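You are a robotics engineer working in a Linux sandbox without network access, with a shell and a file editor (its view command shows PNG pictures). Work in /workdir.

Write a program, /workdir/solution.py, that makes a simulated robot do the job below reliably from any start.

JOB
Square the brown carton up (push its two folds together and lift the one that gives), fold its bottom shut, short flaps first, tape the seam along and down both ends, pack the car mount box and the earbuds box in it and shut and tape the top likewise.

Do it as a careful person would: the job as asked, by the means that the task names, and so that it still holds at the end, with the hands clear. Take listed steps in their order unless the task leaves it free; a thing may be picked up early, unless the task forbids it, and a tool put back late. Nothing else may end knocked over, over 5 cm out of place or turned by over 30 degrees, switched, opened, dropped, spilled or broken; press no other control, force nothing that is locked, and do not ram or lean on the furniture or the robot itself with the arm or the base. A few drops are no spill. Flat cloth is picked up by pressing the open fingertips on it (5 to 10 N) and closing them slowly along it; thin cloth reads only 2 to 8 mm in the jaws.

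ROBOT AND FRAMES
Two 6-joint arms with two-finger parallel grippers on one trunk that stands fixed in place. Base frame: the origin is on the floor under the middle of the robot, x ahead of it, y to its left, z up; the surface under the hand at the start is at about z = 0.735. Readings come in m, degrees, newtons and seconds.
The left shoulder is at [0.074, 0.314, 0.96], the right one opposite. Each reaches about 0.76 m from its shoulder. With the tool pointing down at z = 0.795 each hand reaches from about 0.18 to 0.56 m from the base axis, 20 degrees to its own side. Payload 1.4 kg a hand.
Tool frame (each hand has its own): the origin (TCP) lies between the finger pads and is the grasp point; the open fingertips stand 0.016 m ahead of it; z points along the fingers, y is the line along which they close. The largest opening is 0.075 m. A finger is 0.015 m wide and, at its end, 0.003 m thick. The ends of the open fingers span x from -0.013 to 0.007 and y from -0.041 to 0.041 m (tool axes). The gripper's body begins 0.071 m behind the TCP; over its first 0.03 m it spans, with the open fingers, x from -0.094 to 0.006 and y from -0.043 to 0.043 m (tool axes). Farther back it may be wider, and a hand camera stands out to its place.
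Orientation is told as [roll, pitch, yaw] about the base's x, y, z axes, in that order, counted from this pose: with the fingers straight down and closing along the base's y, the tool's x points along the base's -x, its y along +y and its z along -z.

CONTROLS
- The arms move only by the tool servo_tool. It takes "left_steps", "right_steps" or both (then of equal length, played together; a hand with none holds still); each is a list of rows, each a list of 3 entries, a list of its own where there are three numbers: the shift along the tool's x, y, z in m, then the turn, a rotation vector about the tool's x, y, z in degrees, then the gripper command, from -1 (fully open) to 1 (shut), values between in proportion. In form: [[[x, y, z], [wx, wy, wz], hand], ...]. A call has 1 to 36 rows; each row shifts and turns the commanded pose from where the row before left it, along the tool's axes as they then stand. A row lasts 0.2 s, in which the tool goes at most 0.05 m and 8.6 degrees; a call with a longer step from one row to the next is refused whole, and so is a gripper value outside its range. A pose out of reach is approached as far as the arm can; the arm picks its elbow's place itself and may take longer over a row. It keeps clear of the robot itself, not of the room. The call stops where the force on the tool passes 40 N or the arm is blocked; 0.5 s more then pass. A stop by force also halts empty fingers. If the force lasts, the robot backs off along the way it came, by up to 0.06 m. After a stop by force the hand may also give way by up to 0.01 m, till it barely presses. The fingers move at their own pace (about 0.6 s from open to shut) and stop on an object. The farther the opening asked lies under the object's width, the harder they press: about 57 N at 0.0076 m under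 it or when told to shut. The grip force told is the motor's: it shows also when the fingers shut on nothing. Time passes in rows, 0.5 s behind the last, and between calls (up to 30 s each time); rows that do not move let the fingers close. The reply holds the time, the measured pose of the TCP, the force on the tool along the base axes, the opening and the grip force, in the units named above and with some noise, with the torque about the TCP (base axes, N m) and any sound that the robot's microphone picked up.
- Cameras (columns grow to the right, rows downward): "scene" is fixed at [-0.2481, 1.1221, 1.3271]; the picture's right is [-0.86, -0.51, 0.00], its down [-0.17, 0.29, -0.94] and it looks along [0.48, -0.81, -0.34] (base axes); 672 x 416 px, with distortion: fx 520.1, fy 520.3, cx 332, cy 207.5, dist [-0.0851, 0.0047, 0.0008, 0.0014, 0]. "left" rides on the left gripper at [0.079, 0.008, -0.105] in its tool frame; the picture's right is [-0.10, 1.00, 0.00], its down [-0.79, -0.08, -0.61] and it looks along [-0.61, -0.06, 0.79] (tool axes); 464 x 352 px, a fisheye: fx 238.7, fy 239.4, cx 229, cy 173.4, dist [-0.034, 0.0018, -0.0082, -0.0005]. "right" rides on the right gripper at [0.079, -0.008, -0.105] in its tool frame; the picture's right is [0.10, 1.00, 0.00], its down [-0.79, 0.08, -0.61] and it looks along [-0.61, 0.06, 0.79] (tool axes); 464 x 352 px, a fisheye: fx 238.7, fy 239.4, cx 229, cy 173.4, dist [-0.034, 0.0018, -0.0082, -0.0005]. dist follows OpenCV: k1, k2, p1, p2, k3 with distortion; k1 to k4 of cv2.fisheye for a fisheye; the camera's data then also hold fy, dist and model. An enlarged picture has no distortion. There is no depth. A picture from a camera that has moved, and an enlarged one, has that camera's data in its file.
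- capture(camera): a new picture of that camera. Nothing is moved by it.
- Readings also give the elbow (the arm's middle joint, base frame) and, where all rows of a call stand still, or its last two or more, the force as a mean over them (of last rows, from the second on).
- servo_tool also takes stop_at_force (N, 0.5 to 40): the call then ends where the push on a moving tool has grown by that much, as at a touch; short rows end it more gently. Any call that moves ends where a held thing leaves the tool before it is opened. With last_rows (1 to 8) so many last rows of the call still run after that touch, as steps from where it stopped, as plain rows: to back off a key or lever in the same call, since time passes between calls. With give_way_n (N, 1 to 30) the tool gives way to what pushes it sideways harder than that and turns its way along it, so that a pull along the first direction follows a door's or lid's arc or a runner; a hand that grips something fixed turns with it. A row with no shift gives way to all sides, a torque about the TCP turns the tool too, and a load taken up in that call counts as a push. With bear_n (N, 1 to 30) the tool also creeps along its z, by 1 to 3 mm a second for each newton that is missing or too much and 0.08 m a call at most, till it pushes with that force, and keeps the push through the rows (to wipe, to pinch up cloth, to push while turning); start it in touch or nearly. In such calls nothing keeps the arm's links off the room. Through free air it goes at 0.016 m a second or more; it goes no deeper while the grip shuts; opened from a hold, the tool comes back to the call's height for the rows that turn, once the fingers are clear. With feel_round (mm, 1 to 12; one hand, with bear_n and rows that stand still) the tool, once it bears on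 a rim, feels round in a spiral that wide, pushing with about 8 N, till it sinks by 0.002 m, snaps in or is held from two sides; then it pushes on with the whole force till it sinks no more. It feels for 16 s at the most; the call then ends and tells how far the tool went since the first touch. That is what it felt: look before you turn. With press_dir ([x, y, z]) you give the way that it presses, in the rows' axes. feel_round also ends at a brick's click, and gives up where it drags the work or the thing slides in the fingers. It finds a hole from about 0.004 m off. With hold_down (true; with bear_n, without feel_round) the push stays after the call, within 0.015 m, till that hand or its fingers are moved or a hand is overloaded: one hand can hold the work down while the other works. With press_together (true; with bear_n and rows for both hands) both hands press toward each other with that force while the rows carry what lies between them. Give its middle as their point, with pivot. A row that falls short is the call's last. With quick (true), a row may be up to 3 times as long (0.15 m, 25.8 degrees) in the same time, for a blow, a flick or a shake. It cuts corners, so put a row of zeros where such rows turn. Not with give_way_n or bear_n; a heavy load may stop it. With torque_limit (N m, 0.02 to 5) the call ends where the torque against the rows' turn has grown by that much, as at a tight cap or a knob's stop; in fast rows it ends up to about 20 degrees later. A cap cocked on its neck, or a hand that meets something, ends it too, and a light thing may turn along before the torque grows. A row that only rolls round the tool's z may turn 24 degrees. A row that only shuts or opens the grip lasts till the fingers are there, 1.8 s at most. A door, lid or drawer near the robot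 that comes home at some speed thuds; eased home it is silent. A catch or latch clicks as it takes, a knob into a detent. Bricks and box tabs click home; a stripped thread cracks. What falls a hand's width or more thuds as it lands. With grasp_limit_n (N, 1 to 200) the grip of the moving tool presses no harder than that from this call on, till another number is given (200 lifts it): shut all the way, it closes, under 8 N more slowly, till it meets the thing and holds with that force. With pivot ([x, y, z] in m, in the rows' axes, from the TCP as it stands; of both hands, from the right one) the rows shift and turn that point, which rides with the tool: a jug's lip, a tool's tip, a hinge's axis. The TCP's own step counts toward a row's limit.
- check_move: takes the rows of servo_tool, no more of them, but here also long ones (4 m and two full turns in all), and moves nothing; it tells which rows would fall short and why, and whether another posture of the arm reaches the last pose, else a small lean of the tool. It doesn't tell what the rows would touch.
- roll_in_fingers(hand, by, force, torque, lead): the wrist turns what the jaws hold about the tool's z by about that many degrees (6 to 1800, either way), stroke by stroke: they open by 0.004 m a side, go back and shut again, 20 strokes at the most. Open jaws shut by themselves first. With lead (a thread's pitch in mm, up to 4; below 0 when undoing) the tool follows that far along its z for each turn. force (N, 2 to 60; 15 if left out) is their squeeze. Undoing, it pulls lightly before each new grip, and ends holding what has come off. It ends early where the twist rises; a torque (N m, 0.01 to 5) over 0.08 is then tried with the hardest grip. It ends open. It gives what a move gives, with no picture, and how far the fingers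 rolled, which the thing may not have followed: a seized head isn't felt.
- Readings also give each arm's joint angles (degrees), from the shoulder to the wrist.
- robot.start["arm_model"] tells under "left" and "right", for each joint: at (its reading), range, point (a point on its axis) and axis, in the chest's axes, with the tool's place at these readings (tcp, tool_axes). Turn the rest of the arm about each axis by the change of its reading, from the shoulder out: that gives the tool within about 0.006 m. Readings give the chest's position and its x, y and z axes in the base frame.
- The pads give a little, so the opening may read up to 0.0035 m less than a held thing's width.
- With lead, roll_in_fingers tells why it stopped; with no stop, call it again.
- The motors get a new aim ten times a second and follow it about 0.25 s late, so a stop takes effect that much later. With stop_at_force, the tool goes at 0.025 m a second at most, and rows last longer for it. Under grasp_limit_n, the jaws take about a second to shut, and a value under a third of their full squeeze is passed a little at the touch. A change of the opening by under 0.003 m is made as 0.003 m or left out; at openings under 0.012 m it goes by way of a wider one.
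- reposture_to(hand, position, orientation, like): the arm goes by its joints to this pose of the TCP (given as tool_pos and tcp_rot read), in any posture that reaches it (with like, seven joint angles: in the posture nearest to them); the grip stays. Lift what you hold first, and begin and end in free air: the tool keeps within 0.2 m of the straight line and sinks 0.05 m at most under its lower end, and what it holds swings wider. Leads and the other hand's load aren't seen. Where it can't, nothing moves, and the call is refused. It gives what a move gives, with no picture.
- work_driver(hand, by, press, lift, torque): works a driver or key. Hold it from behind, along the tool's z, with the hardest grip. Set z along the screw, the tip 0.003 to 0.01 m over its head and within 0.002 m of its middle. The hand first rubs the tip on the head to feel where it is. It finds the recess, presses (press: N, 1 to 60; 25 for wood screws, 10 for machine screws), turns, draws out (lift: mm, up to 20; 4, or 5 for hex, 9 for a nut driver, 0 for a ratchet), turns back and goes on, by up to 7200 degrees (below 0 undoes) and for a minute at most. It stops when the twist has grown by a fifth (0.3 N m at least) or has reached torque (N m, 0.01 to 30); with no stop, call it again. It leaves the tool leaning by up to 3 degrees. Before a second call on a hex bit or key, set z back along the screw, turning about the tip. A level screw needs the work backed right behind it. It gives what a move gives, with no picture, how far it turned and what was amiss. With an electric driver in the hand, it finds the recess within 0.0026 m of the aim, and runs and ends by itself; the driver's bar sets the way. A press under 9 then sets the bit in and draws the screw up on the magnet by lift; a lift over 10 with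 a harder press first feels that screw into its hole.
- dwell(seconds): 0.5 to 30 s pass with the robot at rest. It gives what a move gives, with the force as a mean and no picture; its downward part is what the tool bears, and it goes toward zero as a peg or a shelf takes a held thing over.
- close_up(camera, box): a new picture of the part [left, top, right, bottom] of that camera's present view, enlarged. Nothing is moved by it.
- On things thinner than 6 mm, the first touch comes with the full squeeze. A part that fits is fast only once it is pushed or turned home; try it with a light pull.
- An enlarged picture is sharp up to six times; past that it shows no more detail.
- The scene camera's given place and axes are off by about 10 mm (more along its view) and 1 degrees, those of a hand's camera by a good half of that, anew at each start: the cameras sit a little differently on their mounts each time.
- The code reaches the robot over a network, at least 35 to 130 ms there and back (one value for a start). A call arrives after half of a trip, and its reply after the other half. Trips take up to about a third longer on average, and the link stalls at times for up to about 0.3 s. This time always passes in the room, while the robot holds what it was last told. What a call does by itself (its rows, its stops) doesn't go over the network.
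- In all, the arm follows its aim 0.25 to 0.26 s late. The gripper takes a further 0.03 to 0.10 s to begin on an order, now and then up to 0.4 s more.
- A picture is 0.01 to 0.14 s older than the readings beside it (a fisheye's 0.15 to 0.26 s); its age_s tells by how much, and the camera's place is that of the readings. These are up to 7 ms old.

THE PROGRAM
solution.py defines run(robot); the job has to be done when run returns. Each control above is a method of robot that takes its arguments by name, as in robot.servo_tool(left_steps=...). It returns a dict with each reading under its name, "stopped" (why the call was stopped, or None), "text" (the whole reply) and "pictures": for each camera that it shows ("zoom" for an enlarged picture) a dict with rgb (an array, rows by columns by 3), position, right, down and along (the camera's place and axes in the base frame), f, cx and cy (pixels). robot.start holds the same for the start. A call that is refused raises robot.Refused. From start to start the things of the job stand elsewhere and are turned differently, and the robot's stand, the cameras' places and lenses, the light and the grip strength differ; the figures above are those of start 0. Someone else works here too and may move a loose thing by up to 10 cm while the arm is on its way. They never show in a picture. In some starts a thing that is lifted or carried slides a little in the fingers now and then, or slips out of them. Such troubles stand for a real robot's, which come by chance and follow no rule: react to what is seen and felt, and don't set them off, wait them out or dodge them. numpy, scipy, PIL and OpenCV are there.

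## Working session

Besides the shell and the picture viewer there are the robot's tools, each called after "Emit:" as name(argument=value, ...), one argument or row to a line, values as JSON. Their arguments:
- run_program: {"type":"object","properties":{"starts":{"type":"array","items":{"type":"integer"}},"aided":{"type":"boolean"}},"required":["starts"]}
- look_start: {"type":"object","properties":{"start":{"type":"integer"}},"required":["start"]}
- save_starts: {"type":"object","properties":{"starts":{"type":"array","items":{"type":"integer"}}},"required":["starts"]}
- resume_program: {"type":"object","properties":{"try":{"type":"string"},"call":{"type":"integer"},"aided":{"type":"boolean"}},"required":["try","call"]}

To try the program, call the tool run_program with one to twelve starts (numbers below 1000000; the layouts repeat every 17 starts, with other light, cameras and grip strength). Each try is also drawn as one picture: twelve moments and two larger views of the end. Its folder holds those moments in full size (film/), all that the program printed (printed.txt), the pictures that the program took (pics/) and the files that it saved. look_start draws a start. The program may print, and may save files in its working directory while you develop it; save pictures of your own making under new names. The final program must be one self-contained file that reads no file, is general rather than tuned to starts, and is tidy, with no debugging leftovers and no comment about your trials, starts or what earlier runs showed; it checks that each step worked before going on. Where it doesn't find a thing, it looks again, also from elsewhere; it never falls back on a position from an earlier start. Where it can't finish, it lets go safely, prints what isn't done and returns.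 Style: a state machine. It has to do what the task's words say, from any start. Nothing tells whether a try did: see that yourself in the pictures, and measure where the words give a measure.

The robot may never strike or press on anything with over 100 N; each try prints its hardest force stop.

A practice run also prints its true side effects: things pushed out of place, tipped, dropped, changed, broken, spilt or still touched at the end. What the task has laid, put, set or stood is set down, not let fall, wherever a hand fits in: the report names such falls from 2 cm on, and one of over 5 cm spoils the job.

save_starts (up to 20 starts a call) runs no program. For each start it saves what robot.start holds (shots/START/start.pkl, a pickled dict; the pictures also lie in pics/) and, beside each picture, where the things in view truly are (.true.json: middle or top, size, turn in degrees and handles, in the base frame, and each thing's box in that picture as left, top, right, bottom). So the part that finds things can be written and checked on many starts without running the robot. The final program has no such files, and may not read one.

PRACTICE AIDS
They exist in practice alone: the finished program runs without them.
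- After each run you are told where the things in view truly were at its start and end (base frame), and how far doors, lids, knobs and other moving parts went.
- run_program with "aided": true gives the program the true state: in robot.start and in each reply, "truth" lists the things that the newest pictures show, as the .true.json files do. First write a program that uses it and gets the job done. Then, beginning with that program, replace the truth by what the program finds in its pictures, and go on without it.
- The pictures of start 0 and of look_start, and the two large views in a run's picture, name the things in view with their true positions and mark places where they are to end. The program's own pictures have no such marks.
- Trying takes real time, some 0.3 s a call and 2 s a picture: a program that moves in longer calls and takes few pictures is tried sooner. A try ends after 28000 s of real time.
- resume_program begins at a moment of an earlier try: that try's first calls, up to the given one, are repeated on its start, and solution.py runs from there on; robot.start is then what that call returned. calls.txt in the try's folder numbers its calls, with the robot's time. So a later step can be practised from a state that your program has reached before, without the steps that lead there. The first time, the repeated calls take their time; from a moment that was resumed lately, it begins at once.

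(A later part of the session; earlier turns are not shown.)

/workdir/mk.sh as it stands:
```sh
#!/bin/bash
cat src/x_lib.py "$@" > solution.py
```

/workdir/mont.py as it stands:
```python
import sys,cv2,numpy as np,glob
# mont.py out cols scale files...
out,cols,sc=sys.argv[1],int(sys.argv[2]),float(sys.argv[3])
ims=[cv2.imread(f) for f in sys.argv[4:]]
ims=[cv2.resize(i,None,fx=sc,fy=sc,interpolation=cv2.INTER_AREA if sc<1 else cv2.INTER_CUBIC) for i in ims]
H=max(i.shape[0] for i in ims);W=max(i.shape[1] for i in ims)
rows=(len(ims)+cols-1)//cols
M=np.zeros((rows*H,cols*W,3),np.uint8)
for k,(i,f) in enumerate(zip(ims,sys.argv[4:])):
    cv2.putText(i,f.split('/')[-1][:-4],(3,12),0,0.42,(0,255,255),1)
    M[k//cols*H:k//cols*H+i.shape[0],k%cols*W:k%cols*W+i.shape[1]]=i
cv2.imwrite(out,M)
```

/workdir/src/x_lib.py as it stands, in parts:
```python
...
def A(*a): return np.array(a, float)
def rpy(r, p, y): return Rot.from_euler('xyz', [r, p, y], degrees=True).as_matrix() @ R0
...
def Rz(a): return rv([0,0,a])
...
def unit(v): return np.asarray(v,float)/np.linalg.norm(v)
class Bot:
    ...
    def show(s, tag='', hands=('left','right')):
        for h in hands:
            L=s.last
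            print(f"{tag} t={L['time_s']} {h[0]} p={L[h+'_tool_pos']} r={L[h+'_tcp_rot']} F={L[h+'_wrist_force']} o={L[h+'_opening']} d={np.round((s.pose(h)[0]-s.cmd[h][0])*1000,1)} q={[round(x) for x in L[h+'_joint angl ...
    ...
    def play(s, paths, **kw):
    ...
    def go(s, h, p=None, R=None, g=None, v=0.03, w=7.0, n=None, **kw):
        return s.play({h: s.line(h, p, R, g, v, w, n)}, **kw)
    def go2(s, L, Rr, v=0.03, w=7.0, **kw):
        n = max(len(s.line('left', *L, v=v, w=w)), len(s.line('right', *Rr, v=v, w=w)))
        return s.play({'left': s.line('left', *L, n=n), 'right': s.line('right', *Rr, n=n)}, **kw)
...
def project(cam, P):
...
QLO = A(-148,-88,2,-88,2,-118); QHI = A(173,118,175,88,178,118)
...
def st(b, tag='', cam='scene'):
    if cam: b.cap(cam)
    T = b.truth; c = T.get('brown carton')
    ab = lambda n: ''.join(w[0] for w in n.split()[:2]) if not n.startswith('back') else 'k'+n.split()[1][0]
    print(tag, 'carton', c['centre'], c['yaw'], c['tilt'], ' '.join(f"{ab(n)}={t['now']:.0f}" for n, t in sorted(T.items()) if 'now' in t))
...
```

Emit:
run_program(
  starts=[0],
  aided=true,
)

```text
start 0: the program ran to its end; ended at 42 s after 28 calls; force stops 1, the hardest at 40 N; side effects: carton right is still touched; picture: runs/006_start0/film.png
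truly, at the start (base frame, m): brown carton middle [0.435, -0.01, 0.743], turned -90.0 degrees; car mount box middle [0.335, 0.272, 0.765], turned -138.0 degrees; brown carton inside top [0.39, -0.01, 0.819], turned -90.0 degrees; earbuds box middle [0.555, 0.281, 0.757], turned 176.0 degrees; red tape gun middle [0.479, -0.436, 0.77], turned 10.0 degrees; brown carton right bottom flap middle [0.35, -0.196, 0.745], turned to -0.0 degrees (shut 90.0, open 0.0); brown carton back bottom flap middle [0.346, -0.16, 0.752], turned to 0.0 degrees (shut 90.0, open 0.0); short pink lead middle [0.519, 0.688, 0.737]; brown carton back wall middle [0.435, -0.16, 0.752], turned to 178.0 degrees (shut 90.0, open 0.0); short blue lead middle [0.519, 0.773, 0.737]; narrow pink plug middle [0.602, 0.669, 0.739], turned -90.0 degrees; brown carton back top flap middle [0.524, -0.16, 0.752], turned to 0.0 degrees (shut 90.0, open 0.0); wide pink plug middle [0.601, 0.709, 0.739], turned -90.0 degrees; short white lead middle [0.519, 0.858, 0.737]; narrow blue plug middle [0.602, 0.754, 0.739], turned -90.0 degrees; wide blue plug middle [0.601, 0.794, 0.739], turned -90.0 degrees
truly, at the end (base frame, m): brown carton middle [0.426, -0.014, 0.743], turned -89.0 degrees; car mount box middle [0.335, 0.273, 0.765], turned -138.0 degrees; brown carton inside top [0.381, -0.014, 0.819], turned -89.0 degrees; earbuds box middle [0.555, 0.281, 0.757], turned 176.0 degrees; brown carton right wall middle [0.427, -0.118, 0.819], turned to 95.9 degrees (shut 90.0, open 0.0); brown carton left wall middle [0.424, 0.106, 0.819], turned to 95.9 degrees (shut 90.0, open 0.0); brown carton right top flap middle [0.512, -0.117, 0.819], turned to -0.0 degrees (shut 90.0, open 0.0); brown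 carton left top flap middle [0.509, 0.107, 0.819], turned to -0.0 degrees (shut 90.0, open 0.0); brown carton right bottom flap middle [0.342, -0.119, 0.819], turned to -0.0 degrees (shut 90.0, open 0.0); brown carton back wall middle [0.426, 0.002, 0.896], turned to 84.1 degrees (shut 90.0, open 0.0); brown carton left bottom flap middle [0.339, 0.105, 0.819], turned to -0.0 degrees (shut 90.0, open 0.0); brown carton back top flap middle [0.514, 0.003, 0.896], turned to -0.0 degrees (shut 90.0, open 0.0); brown carton back bottom flap middle [0.337, 0.001, 0.896], turned to -0.0 degrees (shut 90.0, open 0.0); packing board middle [0.485, -0.085, 0.738], turned -90.0 degrees; brown carton front top flap middle [0.515, -0.013, 0.743], turned to 0.1 degrees (shut 90.0, open 0.0); brown carton front bottom flap middle [0.337, -0.015, 0.743], turned to 0.4 degrees (shut 90.0, open 0.0)
truly, parts that move: brown carton right bottom flap turns from 90 (shut) to 0 (open) degrees: -0 at the start, -0 to -0 on the way, -0 at the end; brown carton back bottom flap turns from 90 (shut) to 0 (open) degrees: 0 at the start, 0 to 0 on the way, -0 at the end; brown carton back wall turns from 90 (shut) to 0 (open) degrees: 178 at the start, 45 to 178 on the way, 84.1 at the end; brown carton back top flap turns from 90 (shut) to 0 (open) degrees: 0 at the start, 0 to 0 on the way, -0 at the end; brown carton left wall turns from 90 (shut) to 0 (open) degrees: 2 at the start, 2 to 135 on the way, 95.9 at the end; brown carton left bottom flap turns from 90 (shut) to 0 (open) degrees: 0 at the start, 0 to 0 on the way, -0 at the end; brown carton left top flap turns from 90 (shut) to 0 (open) degrees: 0 at the start, 0 to 0 on the way, -0 at the end; brown carton front bottom flap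 turns from 90 (shut) to 0 (open) degrees: 0 at the start, 0 to 0.4 on the way, 0.4 at the end
92, 29, 60, 18] 
a50 t=16.2 r p=[0.4368, -0.2602, 0.8441] r=[2.9, -0.3, -0.5] F=[1.1, -13.7, 1.5] o=0.0 d=[  1.8 -63.8  -8.8] q=[4, 38, 0, 85, 56, 87, 5] 
 carton [0.435, -0.009, 0.768] -90.0 13 kb=0 kt=0 kw=178 fb=0 ft=0 lb=0 lt=0 lw=2 rb=-0
a70 t=18.4 l p=[0.4326, 0.1051, 0.7516] r=[-30.5, 0.8, 0.6] F=[-0.8, 7.1, 4.0] o=0.0 d=[-2.4 15.1  2.6] q=[15, 51, 0, 92, 29, 60, 18] 
a70 t=18.4 r p=[0.4375, -0.2468, 0.8733] r=[-3.4, -0.3, -0.4] F=[0.5, -17.5, 3.8] o=0.0 d=[  2.5 -95.5  -5.7] q=[8, 37, 0, 80, 63, 93, 9] 
 carton [0.435, -0.003, 0.777] -90.0 18 kb=0 kt=0 kw=178 fb=0 ft=0 lb=0 lt=0 lw=2 rb=-0
a90 t=20.6 l p=[0.4342, 0.1191, 0.7504] r=[-33.3, 1.3, 2.1] F=[-0.7, 10.6, 5.7] o=0.0 d=[-0.8 29.1  1.4] q=[12, 51, 0, 93, 28, 58, 17] 
a90 t=20.6 r p=[0.4433, -0.2198, 0.9027] r=[-8.0, -2.6, -0.5] F=[-4.4, -24.6, 7.8] o=0.0 d=[   8.3 -119.8   14.7] q=[14, 38, 0, 72, 70, 98, 14] 
 carton [0.439, 0.014, 0.786] -89.0 23 kb=0 kt=0 kw=178 fb=0 ft=0 lb=0 lt=0 lw=2 rb=-0
STOPPED stopped in row 7 (left hand): the force on the tool passed its limit at 40 N (the readings are from after the stop); the commanded pose is now the measured one
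a110 t=22.7 l p=[0.4537, 0.1288, 0.7472] r=[-42.1, -2.8, 3.4] F=[0.4, -0.7, 0.0] o=0.0 d=[0. 0. 0.] q=[8, 53, 0, 95, 20, 49, 15] stopped in row 7 (left hand): the force on the tool passed its limit at 40 N (the readings are from after the stop); the commanded pose is now the measured one
a110 t=22.7 r p=[0.4375, -0.1676, 0.8887] r=[-6.9, -0.9, -0.2] F=[1.8, 0.0, 0.6] o=0.0 d=[0. 0. 0.] q=[20, 42, 0, 68, 72, 97, 20] stopped in row 7 (left hand): the force on the tool passed its limit at 40 N (the readings are from after the stop); the commanded pose is now the measured one
 carton [0.443, 0.011, 0.743] -92.0 0 kb=-0 kt=-0 kw=113 fb=0 ft=0 lb=-0 lt=-0 lw=67 rb=-0 rw=67
a125 t=27.6 l p=[0.4422, 0.1021, 0.748] r=[-61.9, -0.6, 1.9] F=[0.4, 5.6, 1.7] o=0.0 d=[ 7.2 12.1 -1. ] q=[7, 59, 0, 96, 8, 29, 18] 
a125 t=27.6 r p=[0.4297, -0.0416, 0.8669] r=[10.6, 1.3, -0.3] F=[-1.4, -8.7, 3.0] o=0.0 d=[ -5.3 -27.6   6. ] q=[29, 49, 0, 62, 65, 80, 29] 
 carton [0.431, -0.014, 0.749] -92.0 3 kb=-0 kt=-0 kw=45 fb=0 ft=0 lb=-0 lt=-0 lw=135 rb=-0 rw=135
 carton [0.43, -0.018, 0.748] -92.0 3 kb=-0 kt=-0 kw=79 fb=0 ft=0 lb=-0 lt=-0 lw=101 rb=-0 rt=-0 rw=101
 carton [0.426, -0.014, 0.743] -89.0 0 kb=-0 kt=-0 kw=84 fb=0 ft=0 lb=-0 lt=-0 lw=96 rb=-0 rt=-0 rw=96
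 carton [0.426, -0.014, 0.743] -89.0 0 kb=-0 kt=-0 kw=84 fb=0 ft=0 lb=-0 lt=-0 lw=96 rb=-0 rt=-0 rw=96
```

```bash
cd /workdir && R=$(ls -d runs/* | tail -1) && grep carton $R/printed.txt && python3 mont.py v/a.png 4 0.6 $R/pics/*scene.png
```

```text
 carton [0.435, -0.014, 0.743] -90.0 0 kb=0 kt=0 kw=178 fb=0 ft=0 lb=0 lt=0 lw=2 rb=-0
 carton [0.435, -0.014, 0.743] -90.0 0 kb=0 kt=0 kw=178 fb=0 ft=0 lb=0 lt=0 lw=2 rb=-0
 carton [0.435, -0.014, 0.746] -90.0 2 kb=0 kt=0 kw=178 fb=0 ft=0 lb=0 lt=0 lw=2 rb=-0
 carton [0.435, -0.012, 0.755] -90.0 7 kb=0 kt=0 kw=178 fb=0 ft=0 lb=0 lt=0 lw=2 rb=-0
 carton [0.435, -0.009, 0.768] -90.0 13 kb=0 kt=0 kw=178 fb=0 ft=0 lb=0 lt=0 lw=2 rb=-0
 carton [0.435, -0.003, 0.777] -90.0 18 kb=0 kt=0 kw=178 fb=0 ft=0 lb=0 lt=0 lw=2 rb=-0
 carton [0.439, 0.014, 0.786] -89.0 23 kb=0 kt=0 kw=178 fb=0 ft=0 lb=0 lt=0 lw=2 rb=-0
 carton [0.443, 0.011, 0.743] -92.0 0 kb=-0 kt=-0 kw=113 fb=0 ft=0 lb=-0 lt=-0 lw=67 rb=-0 rw=67
 carton [0.431, -0.014, 0.749] -92.0 3 kb=-0 kt=-0 kw=45 fb=0 ft=0 lb=-0 lt=-0 lw=135 rb=-0 rw=135
 carton [0.43, -0.018, 0.748] -92.0 3 kb=-0 kt=-0 kw=79 fb=0 ft=0 lb=-0 lt=-0 lw=101 rb=-0 rt=-0 rw=101
 carton [0.426, -0.014, 0.743] -89.0 0 kb=-0 kt=-0 kw=84 fb=0 ft=0 lb=-0 lt=-0 lw=96 rb=-0 rt=-0 rw=96
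 carton [0.426, -0.014, 0.743] -89.0 0 kb=-0 kt=-0 kw=84 fb=0 ft=0 lb=-0 lt=-0 lw=96 rb=-0 rt=-0 rw=96
```

View /workdir/v/a.png

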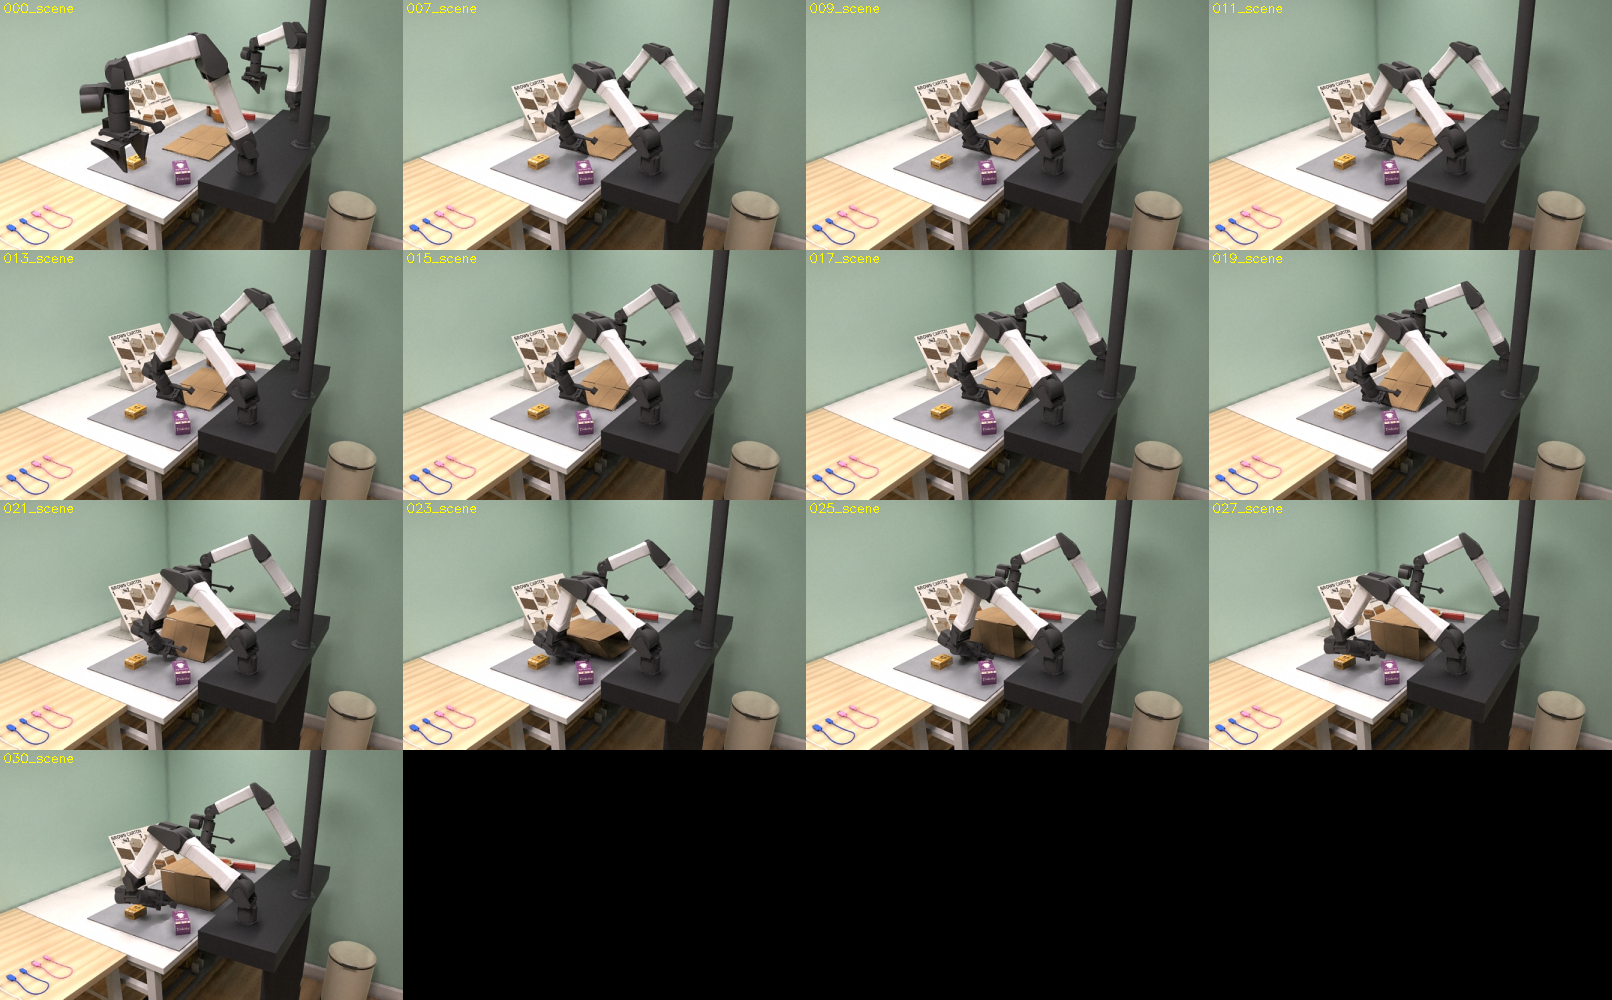

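```bash
cd /workdir
cat > /tmp/s.py <<'E'
exec(open('src/x_lib.py').read())
import itertools
def ikv(h,P,R):
    sg=1.0 if h=='right' else -1.0
    W=P+R@A(-0.044,0,-0.1663)-A(0.06,-0.3*sg,0.96)
    az=np.arctan2(W[...,1],W[...,0]);c,s=np.cos(az),np.sin(az)
    def loc(v): return np.stack([c*v[...,0]+s*v[...,1],-s*v[...,0]+c*v[...,1],v[...,2]+0*c],-1)
    z=loc(R[...,2]);x=loc(R[...,0]);y=loc(R[...,1])
    pit=np.arctan2(-z[...,0],-z[...,2]);rol=np.arcsin(np.clip(z[...,1],-1,1))
    f=np.stack([np.cos(pit),0*pit,-np.sin(pit)],-1)
    yw=np.arctan2(-(y*f).sum(-1),-(x*f).sum(-1))
    r=np.hypot(W[...,0],W[...,1])-0.02+0.074*np.sin(pit);hz=W[...,2]+0.074*np.cos(pit)
    l1,l2,off=0.264,np.hypot(0.245,0.06),np.degrees(np.arctan2(0.06,0.245))
    cc=(r*r+hz*hz-l1*l1-l2*l2)/(2*l1*l2);e=np.arccos(np.clip(cc,-1,1))
    q2=np.degrees(np.arctan2(r,hz)-np.arctan2(l2*np.sin(e),l1+l2*np.cos(e)));q3=np.degrees(e)+off
    q=np.stack([sg*np.degrees(az),q2,q3,np.degrees(pit)+180-q2-q3,90-sg*np.degrees(rol),-sg*np.degrees(yw)],-1)
    m=np.minimum(np.minimum((q-QLO).min(-1),(QHI-q).min(-1)),np.where(cc<1,np.degrees(e)-15,-15-100*(cc-1)))
    return q,m,W+A(0.06,-0.3*sg,0.96)
if __name__=='__main__':
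  print(ikv('right',A(0.4226, -0.263, 0.8202),rpy(7.3, -11.3, -87.8))[0])
  L=0.222
  path=[(-L/2-.012,-.055,-5),(-L/2-.012,0,0),(-L/2,.012,15),(0,.012,45),(L/2,.012,80),(L/2+.012,0,100),(L/2+.012,-.055,100),(L/2+.012,-.055,80)]
  res=[]
  CX,CY=np.meshgrid(np.arange(0.40,0.56,0.03),np.arange(-0.35,0.12,0.04));C=np.stack([CX.ravel(),CY.ravel(),0*CX.ravel()],-1)
  for h,gr in itertools.product(('left','right'),('G1','G2')):
    best=[]
    for be in (range(-30,56,10) if gr=='G1' else range(-50,41,10)):
      cb,sb=np.cos(np.radians(be)),np.sin(np.radians(be))
      z=A(sb,0,-cb);y=A(0,1,0) if gr=='G1' else A(0,-1,0);T=np.stack([np.cross(y,z),y,z],1)
      for psi in range(0,360,10):
        t=Rz(psi)@A(1,0,0);d=A(0,0,-1);mm=np.full(len(C),99.);
        for top in (0.917,0.846):
          for s,dz,a in path:
            ca,sa=np.cos(np.radians(a)),np.sin(np.radians(a));X=d*ca-t*sa;Y=-t*ca-d*sa;G=np.stack([X,Y,np.cross(X,Y)],1)
            P=C+t*s+A(0,0,top+dz)-G@A(0.2235-0.02,-0.034,0)
            q,m,W=ikv(h,P,G@T)
            for pt,rad in ((W,0.045),(P-G@A(0.085,0,0),0.02),(P+G@T@A(0.079,0,-0.105),0.025),(P+G@T@A(-0.044,0,-0.09),0.05)):
                cl=np.minimum(pt[:,2]-0.741,np.hypot(np.maximum(pt[:,0]-0.15,0),np.maximum(pt[:,2]-0.87,0)))-rad
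                m=np.minimum(m,cl*1000)
            mm=np.minimum(mm,m)
        i=mm.argmax();best.append((round(mm[i],1),be,psi,C[i,:2].round(2).tolist()))
    best.sort(reverse=True);print(h,gr,best[:7])
E
python3 /tmp/s.py | sed 's/np.float64//g'; cp /tmp/s.py src/search.py; python3 -c "
import os
for g in ('osmesa','egl'):
    os.system(f'MUJOCO_GL={g} python3 -c \"import mujoco;m=mujoco.MjModel.from_xml_string(\\\\\"<mujoco/>\\\\\");r=mujoco.Renderer(m);print(1)\" 2>&1 | tail -1')"
```

```text
[  4.244   23.0247 114.1625  35.7767 101.4648  90.6136]
left G1 [((-27.5), 40, 90, [0.55, 0.09]), ((-28.5), 40, 70, [0.46, -0.07]), ((-29.0), 40, 80, [0.52, 0.01]), ((-30.2), 40, 60, [0.4, -0.11]), ((-30.7), 30, 80, [0.49, -0.03]), ((-30.8), 30, 70, [0.43, -0.11]), ((-31.0), 30, 90, [0.52, 0.05])]
left G2 [((2.3), -40, 50, [0.52, -0.19]), ((2.3), -40, 40, [0.43, -0.27]), ((-0.7), -30, 70, [0.55, -0.11]), ((-0.7), -30, 60, [0.46, -0.19]), ((-0.7), -30, 50, [0.4, -0.23]), ((-0.7), -30, 40, [0.4, -0.27]), ((-0.7), -30, 30, [0.4, -0.27])]
right G1 [((-30.2), 40, 130, [0.55, -0.15]), ((-31.4), 40, 120, [0.55, -0.19]), ((-32.0), 30, 120, [0.52, -0.23]), ((-32.2), 40, 100, [0.55, -0.35]), ((-32.3), 30, 110, [0.52, -0.31]), ((-32.4), 40, 110, [0.55, -0.27]), ((-33.0), 30, 130, [0.55, -0.19])]
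right G2 [((-0.7), -30, 150, [0.55, 0.09]), ((-0.7), -30, 140, [0.55, 0.05]), ((-1.5), -30, 130, [0.55, 0.09]), ((-3.7), -20, 150, [0.55, 0.09]), ((-3.7), -20, 140, [0.55, 0.01]), ((-3.7), -20, 130, [0.55, -0.07]), ((-3.7), -20, 120, [0.55, -0.11])]
AttributeError: 'NoneType' object has no attribute 'glGetError'
AttributeError: 'NoneType' object has no attribute 'eglQueryString'
```

```bash
cd /workdir && cat >> src/x_lib.py <<'E'
def frame(z, x=None, y=None):
    z = unit(z)
    if x is not None:
        x = unit(np.array(x, float) - z*np.dot(x, z)); y = np.cross(z, x)
    else:
        y = unit(np.array(y, float) - z*np.dot(y, z)); x = np.cross(y, z)
    return np.stack([x, y, z], 1)
def tip(p, R): return np.array(p, float) - 0.016*R[:, 2], R
E
cat > src/e3.py <<'E'
def run(robot):
    b = Bot(robot)
    b.go2((A(0.435,0.19,0.95),rpy(-30,-15,0),1),(A(0.42,-0.18,0.96),rpy(0,-30,0),1))
    RL=rpy(-25,-15,0)
    Rr=frame(A(0.87,0.15,-0.5),x=A(0,1,0))
    b.go2((*tip(A(0.45,0.08,0.92),RL),1),(*tip(A(0.33,-0.04,0.93),Rr),1))
    b.go('left',*tip(A(0.45,0.08,0.882),RL),v=0.01); b.show('hold',['left'])
    def P(a,r=0.055): 
        t=np.radians(a); return A(0.375-r*np.cos(t)-0.005*np.sin(t),-0.04,0.896-r*np.sin(t)+0.005*np.cos(t))
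    for top in (35,60,90,125):
        b.play({'right':[(*tip(P(a),Rr),1) for a in list(np.arange(-10,top+1,10))+[top,top]]} if top==35 else {'right':[(*tip(P(a),Rr),1) for a in list(np.arange(0,top+1,10))+[top,top]]})
        b.show('at',['right']); st(b,'push%d'%top)
        b.play({'right':[(*tip(P(a),Rr),1) for a in list(np.arange(top,-11,-15))]}); st(b,'rel')
    robot.dwell(seconds=5); st(b)
E
python3 - <<'E'
import re
s=open('/workdir/src/e3.py').read()
s=s.replace("    for top in","    b.go('right',*tip(P(-10),Rr))\n    for top in")
open('/workdir/src/e3.py','w').write(s)
E
./mk.sh src/e3.py; tail -3 runs/006_start0/calls.txt
```

```text
26 31.3 s capture
27 41.9 s dwell
28 42.1 s capture
```

Emit:
resume_program(
  try="006_start0",
  call=26,
  aided=true,
)

```text
start 0: the program ran to its end; ended at 64 s after 22 calls; force stops 1, the hardest at 40 N; side effects: none; picture: runs/007_start0/film.png
truly, at the start (base frame, m): brown carton middle [0.435, -0.01, 0.743], turned -90.0 degrees; car mount box middle [0.335, 0.272, 0.765], turned -138.0 degrees; brown carton inside top [0.39, -0.01, 0.819], turned -90.0 degrees; earbuds box middle [0.555, 0.281, 0.757], turned 176.0 degrees; red tape gun middle [0.479, -0.436, 0.77], turned 10.0 degrees; brown carton right bottom flap middle [0.35, -0.196, 0.745], turned to -0.0 degrees (shut 90.0, open 0.0); brown carton back bottom flap middle [0.346, -0.16, 0.752], turned to 0.0 degrees (shut 90.0, open 0.0); short pink lead middle [0.519, 0.688, 0.737]; brown carton back wall middle [0.435, -0.16, 0.752], turned to 178.0 degrees (shut 90.0, open 0.0); short blue lead middle [0.519, 0.773, 0.737]; narrow pink plug middle [0.602, 0.669, 0.739], turned -90.0 degrees; brown carton back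 top flap middle [0.524, -0.16, 0.752], turned to 0.0 degrees (shut 90.0, open 0.0); wide pink plug middle [0.601, 0.709, 0.739], turned -90.0 degrees; short white lead middle [0.519, 0.858, 0.737]; narrow blue plug middle [0.602, 0.754, 0.739], turned -90.0 degrees; wide blue plug middle [0.601, 0.794, 0.739], turned -90.0 degrees
truly, at the end (base frame, m): brown carton middle [0.426, -0.014, 0.743], turned -89.0 degrees; car mount box middle [0.335, 0.273, 0.765], turned -138.0 degrees; brown carton inside top [0.381, -0.014, 0.819], turned -89.0 degrees; earbuds box middle [0.555, 0.281, 0.757], turned 176.0 degrees; brown carton back bottom flap middle [0.337, -0.049, 0.892], turned to 0.7 degrees (shut 90.0, open 0.0); brown carton left wall middle [0.425, 0.081, 0.818], turned to 76.5 degrees (shut 90.0, open 0.0); brown carton left top flap middle [0.51, 0.081, 0.818], turned to -0.0 degrees (shut 90.0, open 0.0); brown carton back wall middle [0.426, -0.049, 0.892], turned to 103.5 degrees (shut 90.0, open 0.0); brown carton left bottom flap middle [0.34, 0.08, 0.818], turned to -0.0 degrees (shut 90.0, open 0.0); brown carton back top flap middle [0.515, -0.048, 0.892], turned to -0.0 degrees (shut 90.0, open 0.0); brown carton right bottom flap middle [0.342, -0.144, 0.817], turned to -0.0 degrees (shut 90.0, open 0.0); brown carton front top flap middle [0.515, -0.013, 0.743], turned to 0.1 degrees (shut 90.0, open 0.0); brown carton right wall middle [0.427, -0.143, 0.817], turned to 76.5 degrees (shut 90.0, open 0.0); brown carton front bottom flap middle [0.337, -0.015, 0.743], turned to 0.6 degrees (shut 90.0, open 0.0); packing board middle [0.485, -0.085, 0.738], turned -90.0 degrees; carton leaflet middle [0.836, -0.123, 0.868], turned -89.0 degrees
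truly, parts that move: brown carton right bottom flap turns from 90 (shut) to 0 (open) degrees: -0 at the start, -0 to -0 on the way, -0 at the end; brown carton back bottom flap turns from 90 (shut) to 0 (open) degrees: 0 at the start, 0 to 0.7 on the way, 0.7 at the end; brown carton back wall turns from 90 (shut) to 0 (open) degrees: 178 at the start, 45 to 178 on the way, 103.5 at the end; brown carton back top flap turns from 90 (shut) to 0 (open) degrees: 0 at the start, 0 to 0 on the way, -0 at the end; brown carton left wall turns from 90 (shut) to 0 (open) degrees: 2 at the start, 2 to 135 on the way, 76.5 at the end; brown carton left bottom flap turns from 90 (shut) to 0 (open) degrees: 0 at the start, 0 to 0 on the way, -0 at the end; brown carton left top flap turns from 90 (shut) to 0 (open) degrees: 0 at the start, 0 to 0 on the way, -0 at the end; brown carton front bottom flap turns from 90 (shut) to 0 (open) degrees: 0 at the start, 0 to 0.6 on the way, 0.6 at the end
!! reach right [ 0.316 -0.042  0.938] [ 60.3862   4.2247 -82.6153] [ 58. -11. 153. -11. 130. 124.] -5.6
!! reach right [ 0.316 -0.042  0.938] [ 60.3862   4.2247 -82.6153] [ 58. -11. 153. -11. 130. 124.] -5.6
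hold t=38.1 l p=[0.4493, 0.0859, 0.9135] r=[-26.0, -16.6, 0.1] F=[1.5, -0.1, 1.3] o=0.0 d=[ 3.1 -0.9 17.5] q=[20, 26, 0, 91, 38, 71, 20] 
!! reach right [ 0.308 -0.042  0.918] [ 60.3862   4.2247 -82.6153] [ 60.  -8. 156. -17. 132. 125.] -7.2
at t=40.1 r p=[0.314, -0.0491, 0.9178] r=[59.7, 2.0, -78.8] F=[-0.5, -0.7, 1.4] o=0.0 d=[ 0.6 -6.7 41.4] q=[55, -10, 0, 157, -19, 126, 118] 
push35 carton [0.425, -0.014, 0.743] -90.0 0 kb=-0 kt=-0 kw=102 fb=0 ft=0 lb=-0 lt=-0 lw=78 rb=-0 rt=-0 rw=78
rel carton [0.425, -0.014, 0.743] -90.0 0 kb=-0 kt=-0 kw=102 fb=0 ft=0 lb=-0 lt=-0 lw=78 rb=-0 rt=-0 rw=78
at t=44.3 r p=[0.3318, -0.0523, 0.9031] r=[60.5, 2.3, -79.3] F=[0.0, 0.8, 2.7] o=0.0 d=[ 2.3 -9.9 44.3] q=[52, -3, 0, 158, -29, 124, 115] 
push60 carton [0.425, -0.014, 0.743] -90.0 0 kb=-0 kt=-0 kw=102 fb=0 ft=0 lb=-0 lt=-0 lw=78 rb=-0 rt=-0 rw=78
rel carton [0.425, -0.014, 0.743] -90.0 0 kb=-0 kt=-0 kw=102 fb=0 ft=0 lb=-0 lt=-0 lw=78 rb=-0 rt=-0 rw=78
at t=49.2 r p=[0.3536, -0.0548, 0.8866] r=[59.4, 1.6, -79.7] F=[-4.1, -2.7, 1.6] o=0.0 d=[ -2.7 -12.4  37.7] q=[47, 4, 0, 156, -34, 120, 112] 
push90 carton [0.426, -0.014, 0.743] -89.0 0 kb=0 kt=-0 kw=103 fb=0 ft=0 lb=-0 lt=-0 lw=77 rb=-0 rt=-0 rw=77
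rel carton [0.426, -0.014, 0.743] -89.0 0 kb=0 kt=-0 kw=103 fb=0 ft=0 lb=-0 lt=-0 lw=77 rb=-0 rt=-0 rw=77
at t=55.2 r p=[0.3872, -0.0494, 0.8981] r=[60.7, 2.4, -79.7] F=[-3.1, -1.3, 0.5] o=0.0 d=[-1.5 -7.  42.1] q=[43, 7, 0, 151, -34, 117, 109] 
push125 carton [0.426, -0.014, 0.743] -89.0 0 kb=1 kt=-0 kw=103 fb=0 ft=0 lb=-0 lt=-0 lw=77 rb=-0 rt=-0 rw=77
rel carton [0.426, -0.014, 0.743] -89.0 0 kb=1 kt=-0 kw=104 fb=1 ft=0 lb=-0 lt=-0 lw=76 rb=-0 rt=-0 rw=76
 carton [0.426, -0.014, 0.743] -89.0 0 kb=1 kt=-0 kw=104 fb=1 ft=0 lb=-0 lt=-0 lw=76 rb=-0 rt=-0 rw=76
```

```bash
mkdir -p /workdir/mock && cd /workdir && cat > mock/model.py <<'E'
"""Offline stand-in for the work cell, built from measurements of the pictures and readings."""
import numpy as np, mujoco
from scipy.spatial.transform import Rotation as Rot
from scipy.spatial import ConvexHull
import cv2
def s(v): return ' '.join('%.5f'%x for x in np.ravel(v))
def quat(R): return s(Rot.from_matrix(R).as_quat()[[3,0,1,2]])
def Rz(a): return Rot.from_euler('z',a,degrees=True).as_matrix()
FING=[(-.008,0,.016),(.006,0,.016),(-.008,.003,.016),(.006,.003,.016),(-.013,0,.011),(-.05,0,-.04),(-.088,0,-.064),(.006,0,-.07),(-.088,0,-.07),(.006,.033,-.07),(.006,.033,-.062),(-.088,.012,-.07),(-.02,.033,-.07)]
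def arm(h):
    sg=1 if h=='right' else -1; c='contype="%d" conaffinity="%d"'%((2,5) if sg>0 else (4,3))
    k='rgba=".2 .2 .22 1" '+c; w='rgba=".9 .9 .9 1" '+c
    J=lambda i,ax,fr,d: f'<joint name="{h}{i}" axis="{s(ax)}" frictionloss="{fr}" damping="{d}" armature="{0.03 if i<3 else 0.004}" solimpfriction=".99 .999 .001" solreffriction=".004 1"/>'
    return f'''<body pos="0.06 {-0.3*sg} 0.96" gravcomp="1">{J(0,(0,0,sg),.8,5)}<geom type="cylinder" size=".035 .035" pos="0 0 0" {k} mass=".3"/>
<body pos=".02 0 0" gravcomp="1">{J(1,(0,1,0),1.,5)}<geom name="{h}_upper" type="capsule" fromto="0 0 .03 0 0 .264" size=".036" {w} mass="1.2"/>
<body pos="0 0 .264" gravcomp="1">{J(2,(0,1,0),1.,5)}<geom name="{h}_fore" type="capsule" fromto=".03 0 .06 .245 0 .06" size=".031" {w} mass=".9"/>
<body pos=".245 0 .06" gravcomp="1">{J(3,(0,1,0),.12,1.2)}<geom name="{h}_w4" type="cylinder" fromto=".04 0 -.074 .098 0 -.074" size=".031" {k} mass=".35"/><geom name="{h}_w4b" type="box" pos=".05 0 -.03" size=".025 .028 .025" {k} mass=".05"/>
<body pos="0 0 -.074" gravcomp="1">{J(4,(-sg,0,0),.1,1.0)}<geom name="{h}_w5" type="cylinder" fromto="0 0 .03 0 0 -.035" size=".031" {k} mass=".35"/>
<body gravcomp="1">{J(5,(0,0,-sg),.06,.6)}<body name="{h}" pos="-.044 0 -.1663" quat="0 0 1 0" gravcomp="1"><site name="{h}"/>
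<geom name="{h}_motor" type="cylinder" fromto="-.044 0 -.131 -.044 0 -.085" size=".031" {k} mass=".35"/>
<geom name="{h}_body" type="box" pos="-.044 0 -.079" size=".048 .043 .008" {k} mass=".1"/>
<geom name="{h}_stalk" type="capsule" fromto="-.015 0 -.118 .08 0 -.118" size=".006" {k} mass=".01"/>
<geom name="{h}_cam" type="box" pos=".087 {-.008*sg} -.116" size=".013 .013 .013" euler="0 -37 0" {k} mass=".03"/>
<body gravcomp="1"><joint name="{h}a" type="slide" axis="0 1 0" range="0 .0375" damping="120" armature=".5"/><geom name="{h}_fa" type="mesh" mesh="fa" {k} mass=".05" friction="1 .004 .0001" condim="4"/></body>
<body gravcomp="1"><joint name="{h}b" type="slide" axis="0 -1 0" range="0 .0375" damping="120" armature=".5"/><geom name="{h}_fb" type="mesh" mesh="fb" {k} mass=".05" friction="1 .004 .0001" condim="4"/></body>
</body></body></body></body></body></body></body>'''
L,W,H,FL,T=.22,.15,.101,.076,.0036
def carton(pos,yaw,P):
    col='rgba=".75 .56 .33 1" friction=".5 .002 .0001" contype="1" conaffinity="7"'
    def panel(name,ln,long):
        hh=H/2 if long else H/2-.004; m=.55
        o=f'<geom name="{name}" type="box" pos="{ln/2} 0 0" size="{ln/2-.002} {hh} {T/2}" mass="{ln*H*m}" {col}/>'
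        for e,sg in (('bottom',-1),('top',1)):
            fl=FL if long else FL-.003
            o+=f'<body name="{name} {e} flap" pos="{ln/2} {sg*hh} 0"><joint name="{name} {e} flap" axis="{sg} 0 0" range="-150 150" damping=".002" armature="2e-5"/><geom name="{name} {e} flap" type="box" pos="0 {sg*fl/2} 0" size="{ln/2-(.001 if long else .005)} {fl/2-.0005} {T/2}" mass="{ln*FL*m}" {col}/></body>'
        return o
    j=lambda n,r:f'<joint name="{n}" axis="0 -1 0" range="{r}" damping=".003" armature="1e-4"/>'
    return f'''<body name="carton" pos="{s(pos)}" quat="{quat(Rz(yaw))}"><freejoint name="carton"/><body pos="{-L/2} 0 0" name="front">{panel('front',L,1)}
<body name="right" pos="{L} 0 0">{j('right wall','2 178')}{panel('rightw',W,0)}<body name="back" pos="{W} 0 0">{j('back wall','0 180')}{panel('back',L,1)}
<body name="leftw" pos="{L} 0 0">{j('left wall','0 180')}{panel('leftw',W,0)}</body></body></body></body></body>'''.replace('name="right" pos','name="rightw" pos')
def gun(pos,yaw):
    c='contype="1" conaffinity="7"'
    return f'''<body name="gun" pos="{s(pos)}" quat="{quat(Rz(yaw))}"><freejoint name="gun"/>
<geom name="handle" type="box" size=".0635 .0125 .015" rgba=".8 .1 .1 1" mass=".06" {c} friction=".8 .004 .0001"/>
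<geom name="roll" type="cylinder" pos=".1205 .024 0" size=".0525 .024" rgba=".8 .5 .1 1" mass=".16" {c} friction=".5"/>
<geom name="roller" type="cylinder" pos=".2235 -.034 0" size=".012 .026" rgba=".1 .1 .1 1" mass=".02" {c} friction=".1" priority="1"/>
<geom name="blade" type="box" pos=".208 -.014 0" euler="0 0 47" size=".0063 .0006 .025" rgba=".9 .9 .9 1" mass=".005" {c}/>
<geom name="plate" type="mesh" mesh="plate" rgba=".6 .6 .6 1" mass=".08" {c} friction=".5"/></body>'''
def xml(lay,P=None):
    bx,by=lay['board']
    def box(n,sz,col,m):
        x,y,a=lay[n]; return f'<body name="{n}" pos="{x} {y} {.741+sz[2]/2}" quat="{quat(Rz(a))}"><freejoint name="{n}"/><geom name="{n}" type="box" size="{s(np.array(sz)/2)}" rgba="{col}" mass="{m}" contype="1" conaffinity="7" friction=".6"/></body>'
    pl=[(x,y,z) for x,y in ((.048,-.02),(.048,.037),(.15,.04),(.208,-.0135),(.228,-.03),(.222,-.04)) for z in (-.029,-.027)]
    ex=''.join(f'<exclude body1="{a}" body2="{b}"/>' for a,b in (('front','leftw'),('front','back'),('rightw','leftw')))
    walls=['front','rightw','back','leftw']
    for w in walls:
        for w2 in walls:
            for e in ('bottom','top'):
                if w!=w2: ex+=f'<exclude body1="{w}" body2="{w2} {e} flap"/>'
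    return f'''<mujoco><compiler angle="degree"/><option timestep=".002" integrator="implicitfast" cone="elliptic" impratio="10" noslip_iterations="2"><flag multiccd="enable"/></option>
<default><geom solref=".005 1" solimp=".95 .99 .001"/></default>
<asset><mesh name="fa" vertex="{s(FING)}"/><mesh name="fb" vertex="{s(np.array(FING)*[1,-1,1])}"/><mesh name="plate" vertex="{s(pl)}"/></asset>
<worldbody><geom name="table" type="box" pos="{bx+.15} {by} .715" size=".41 .58 .02" rgba=".95 .95 .92 1" contype="1" conaffinity="7" friction=".5"/>
<geom name="board" type="box" pos="{bx} {by} .736" size=".23 .49 .005" rgba=".55 .58 .62 1" contype="1" conaffinity="7" friction=".5"/>
<geom name="stand" type="box" pos="0 0 .835" size=".148 .43 .035" rgba=".15 .15 .17 1" contype="1" conaffinity="7"/>
<geom name="leaflet" type="box" pos="{bx+.35} {by-.04} .868" euler="0 30 0" size=".002 .2 .145" rgba="1 1 1 1" contype="1" conaffinity="7"/>
{arm('left')}{arm('right')}{carton((*lay['carton'][:2],.743),lay['carton'][2],P)}{gun((*lay['gun'][:2],.77),lay['gun'][2])}
{box('car mount box',(.055,.105,.048),'.5 .2 .6 1',.15)}{box('earbuds box',(.054,.075,.032),'.95 .7 .1 1',.06)}</worldbody>
<contact>{ex}</contact>
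<equality><joint joint1="back wall" joint2="right wall" polycoef="3.14159 -1 0 0 0" solref=".004 1" solimp=".99 .999 .001"/><joint joint1="left wall" joint2="right wall" solref=".004 1" solimp=".99 .999 .001"/>
<joint joint1="lefta" joint2="leftb" solref=".004 1" solimp=".99 .999 .001"/><joint joint1="righta" joint2="rightb" solref=".004 1" solimp=".99 .999 .001"/></equality></mujoco>'''
def hulls(m):
    out=[]
    for g in range(m.ngeom):
        t,z=m.geom_type[g],m.geom_size[g]; a=np.arange(10)*np.pi/5; ring=np.c_[np.cos(a),np.sin(a),0*a]*z[0]
        if t==6: v=np.array([(x,y,w) for x in(-1,1) for y in(-1,1) for w in(-1,1)])*z
        elif t==5: v=np.r_[ring+[0,0,z[1]],ring-[0,0,z[1]]]
        elif t==3: v=np.r_[ring+[0,0,z[1]],ring-[0,0,z[1]],ring*.6+[0,0,z[1]+z[0]*.8],ring*.6-[0,0,z[1]+z[0]*.8]]
        else: i=m.geom_dataid[g]; v=m.mesh_vert[m.mesh_vertadr[i]:m.mesh_vertadr[i]+m.mesh_vertnum[i]].astype(float)
        hl=ConvexHull(v); eq=np.unique(hl.equations.round(5),axis=0); faces=[]
        for e in eq:
            p=v[abs(v@e[:3]+e[3])<2e-5]
            if len(p)<3: continue
            c=p.mean(0);u=(p[0]-c);u/=np.linalg.norm(u)+1e-12;w=np.cross(e[:3],u)
            faces.append((p[np.argsort(np.arctan2((p-c)@w,(p-c)@u))],e[:3]))
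        out.append(faces)
    return out
def view(pos,at,f=620,size=(520,400)):
    al=np.array(at,float)-pos;al/=np.linalg.norm(al);r=np.cross(al,[0,0,1]);r/=np.linalg.norm(r)
    return dict(position=np.array(pos,float),along=al,right=r,down=np.cross(al,r),f=f,cx=size[0]/2,cy=size[1]/2,size=size)
def render(m,d,Hs,cam,hide=()):
    w,h=cam['size'];img=np.full((h,w,3),60,np.uint8);zb=np.zeros((h,w),np.float32);ids=np.zeros((h,w),np.int32);n=0
    C=np.array([cam['right'],cam['down'],cam['along']]);U,V=np.meshgrid((np.arange(w)-cam['cx'])/cam['f'],(np.arange(h)-cam['cy'])/cam['f'])
    for g,faces in enumerate(Hs):
        if any(k in (m.geom(g).name or '') for k in hide): continue
        R=C@d.geom_xmat[g].reshape(3,3);p=C@(d.geom_xpos[g]-cam['position'])
        for P,nr in faces:
            Q=P@R.T+p;N=R@nr;dd=N@Q[0]
            if dd>=0: continue
            if Q[:,2].min()<.02:
                o=[]
                for a,b in zip(Q,np.roll(Q,-1,0)):
                    if a[2]>=.02:o.append(a)
                    if (a[2]>=.02)!=(b[2]>=.02):o.append(a+(b-a)*(.02-a[2])/(b[2]-a[2]))
                if len(o)<3: continue
                Q=np.array(o)
            uv=Q[:,:2]/Q[:,2:]*cam['f']+[cam['cx'],cam['cy']]
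            x0,y0=np.maximum(uv.min(0).astype(int),0);x1,y1=np.minimum(uv.max(0).astype(int)+2,[w,h])
            if x1<=x0 or y1<=y0: continue
            k=np.zeros((y1-y0,x1-x0),np.uint8);cv2.fillConvexPoly(k,np.round((uv-[x0,y0])*8).astype(np.int32),1,shift=3)
            sl=np.s_[y0:y1,x0:x1];iz=np.minimum((N[0]*U[sl]+N[1]*V[sl]+N[2])/dd,1/Q[:,2].min());ok=(k>0)&(iz>zb[sl]);n+=1
            zb[sl][ok]=iz[ok];ids[sl][ok]=g+1
            img[sl][ok]=np.clip((m.geom_rgba[g,[2,1,0]]*.85+.12)*255*(.7+.35*(C.T@N)@[-.35,.3,.88]),0,255)
    e=(ids!=np.roll(ids,1,0))|(ids!=np.roll(ids,1,1));img[e]//=2
    return img
E
cat > /tmp/m.py <<'E'
import sys;sys.path.insert(0,'mock')
from model import *
exec(open('src/x_lib.py').read())
import pickle
lay=dict(board=(.485,-.085),carton=(.435,-.01,-90),gun=(.39,-.47,10));lay['car mount box']=(.335,.272,-138);lay['earbuds box']=(.555,.281,176)
m=mujoco.MjModel.from_xml_string(xml(lay));d=mujoco.MjData(m);Hs=hulls(m)
ims=[]
for sidx,box in ((9,(200,0,672,300)),(1,(0,0,472,300)),(13,(200,0,672,300)),(16,(200,0,672,300))):
    S=pickle.load(open(f'shots/{sidx}/start.pkl','rb'))
    for h in('left','right'):
        q=np.delete(S[h+'_joint angles'],2)-[0,0,90,90,90,0]
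        for i in range(6): d.joint(f'{h}{i}').qpos=np.radians(q[i])
        d.joint(h+'a').qpos=d.joint(h+'b').qpos=.0375
    mujoco.mj_forward(m,d); print(d.site('left').xpos,S['left_tool_pos'],d.site('right').xpos,S['right_tool_pos'])
    c=S['pictures']['scene'];im=cv2.resize(c['rgb'][...,::-1].copy(),None,fx=1.7,fy=1.7);im=(255*(im/255.)**.6).astype(np.uint8)
    for g,F in enumerate(Hs):
        n=m.geom(g).name
        if n.startswith(('left_','right_','stand')):
            V=np.vstack([P for P,_ in F])@d.geom_xmat[g].reshape(3,3).T+d.geom_xpos[g]
            cv2.polylines(im,[cv2.convexHull((project(c,V)*1.7).astype(np.int32))],True,(0,0,255),1)
    ims.append(im[int(box[1]*1.7):int(box[3]*1.7),int(box[0]*1.7):int(box[0]*1.7)+800])
cv2.imwrite('v/a.png',np.vstack([np.hstack(ims[:2]),np.hstack(ims[2:])]))
E
python3 /tmp/m.py
```

```text
[0.2311 0.4965 0.998 ] [0.2309, 0.4965, 0.9982] [ 0.2688 -0.041   0.9568] [0.2691, -0.041, 0.9568]
[0.2586 0.4695 1.0233] [0.2584, 0.4696, 1.0234] [ 0.2512 -0.1043  1.0178] [0.2511, -0.1045, 1.0179]
[0.2839 0.4274 1.    ] [0.2842, 0.4272, 1.0] [ 0.3257 -0.2242  0.9551] [0.3255, -0.2241, 0.9552]
[0.2597 0.471  0.9886] [0.2592, 0.4713, 0.9888] [ 0.267  -0.4561  0.9958] [0.2676, -0.4557, 0.9956]
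```

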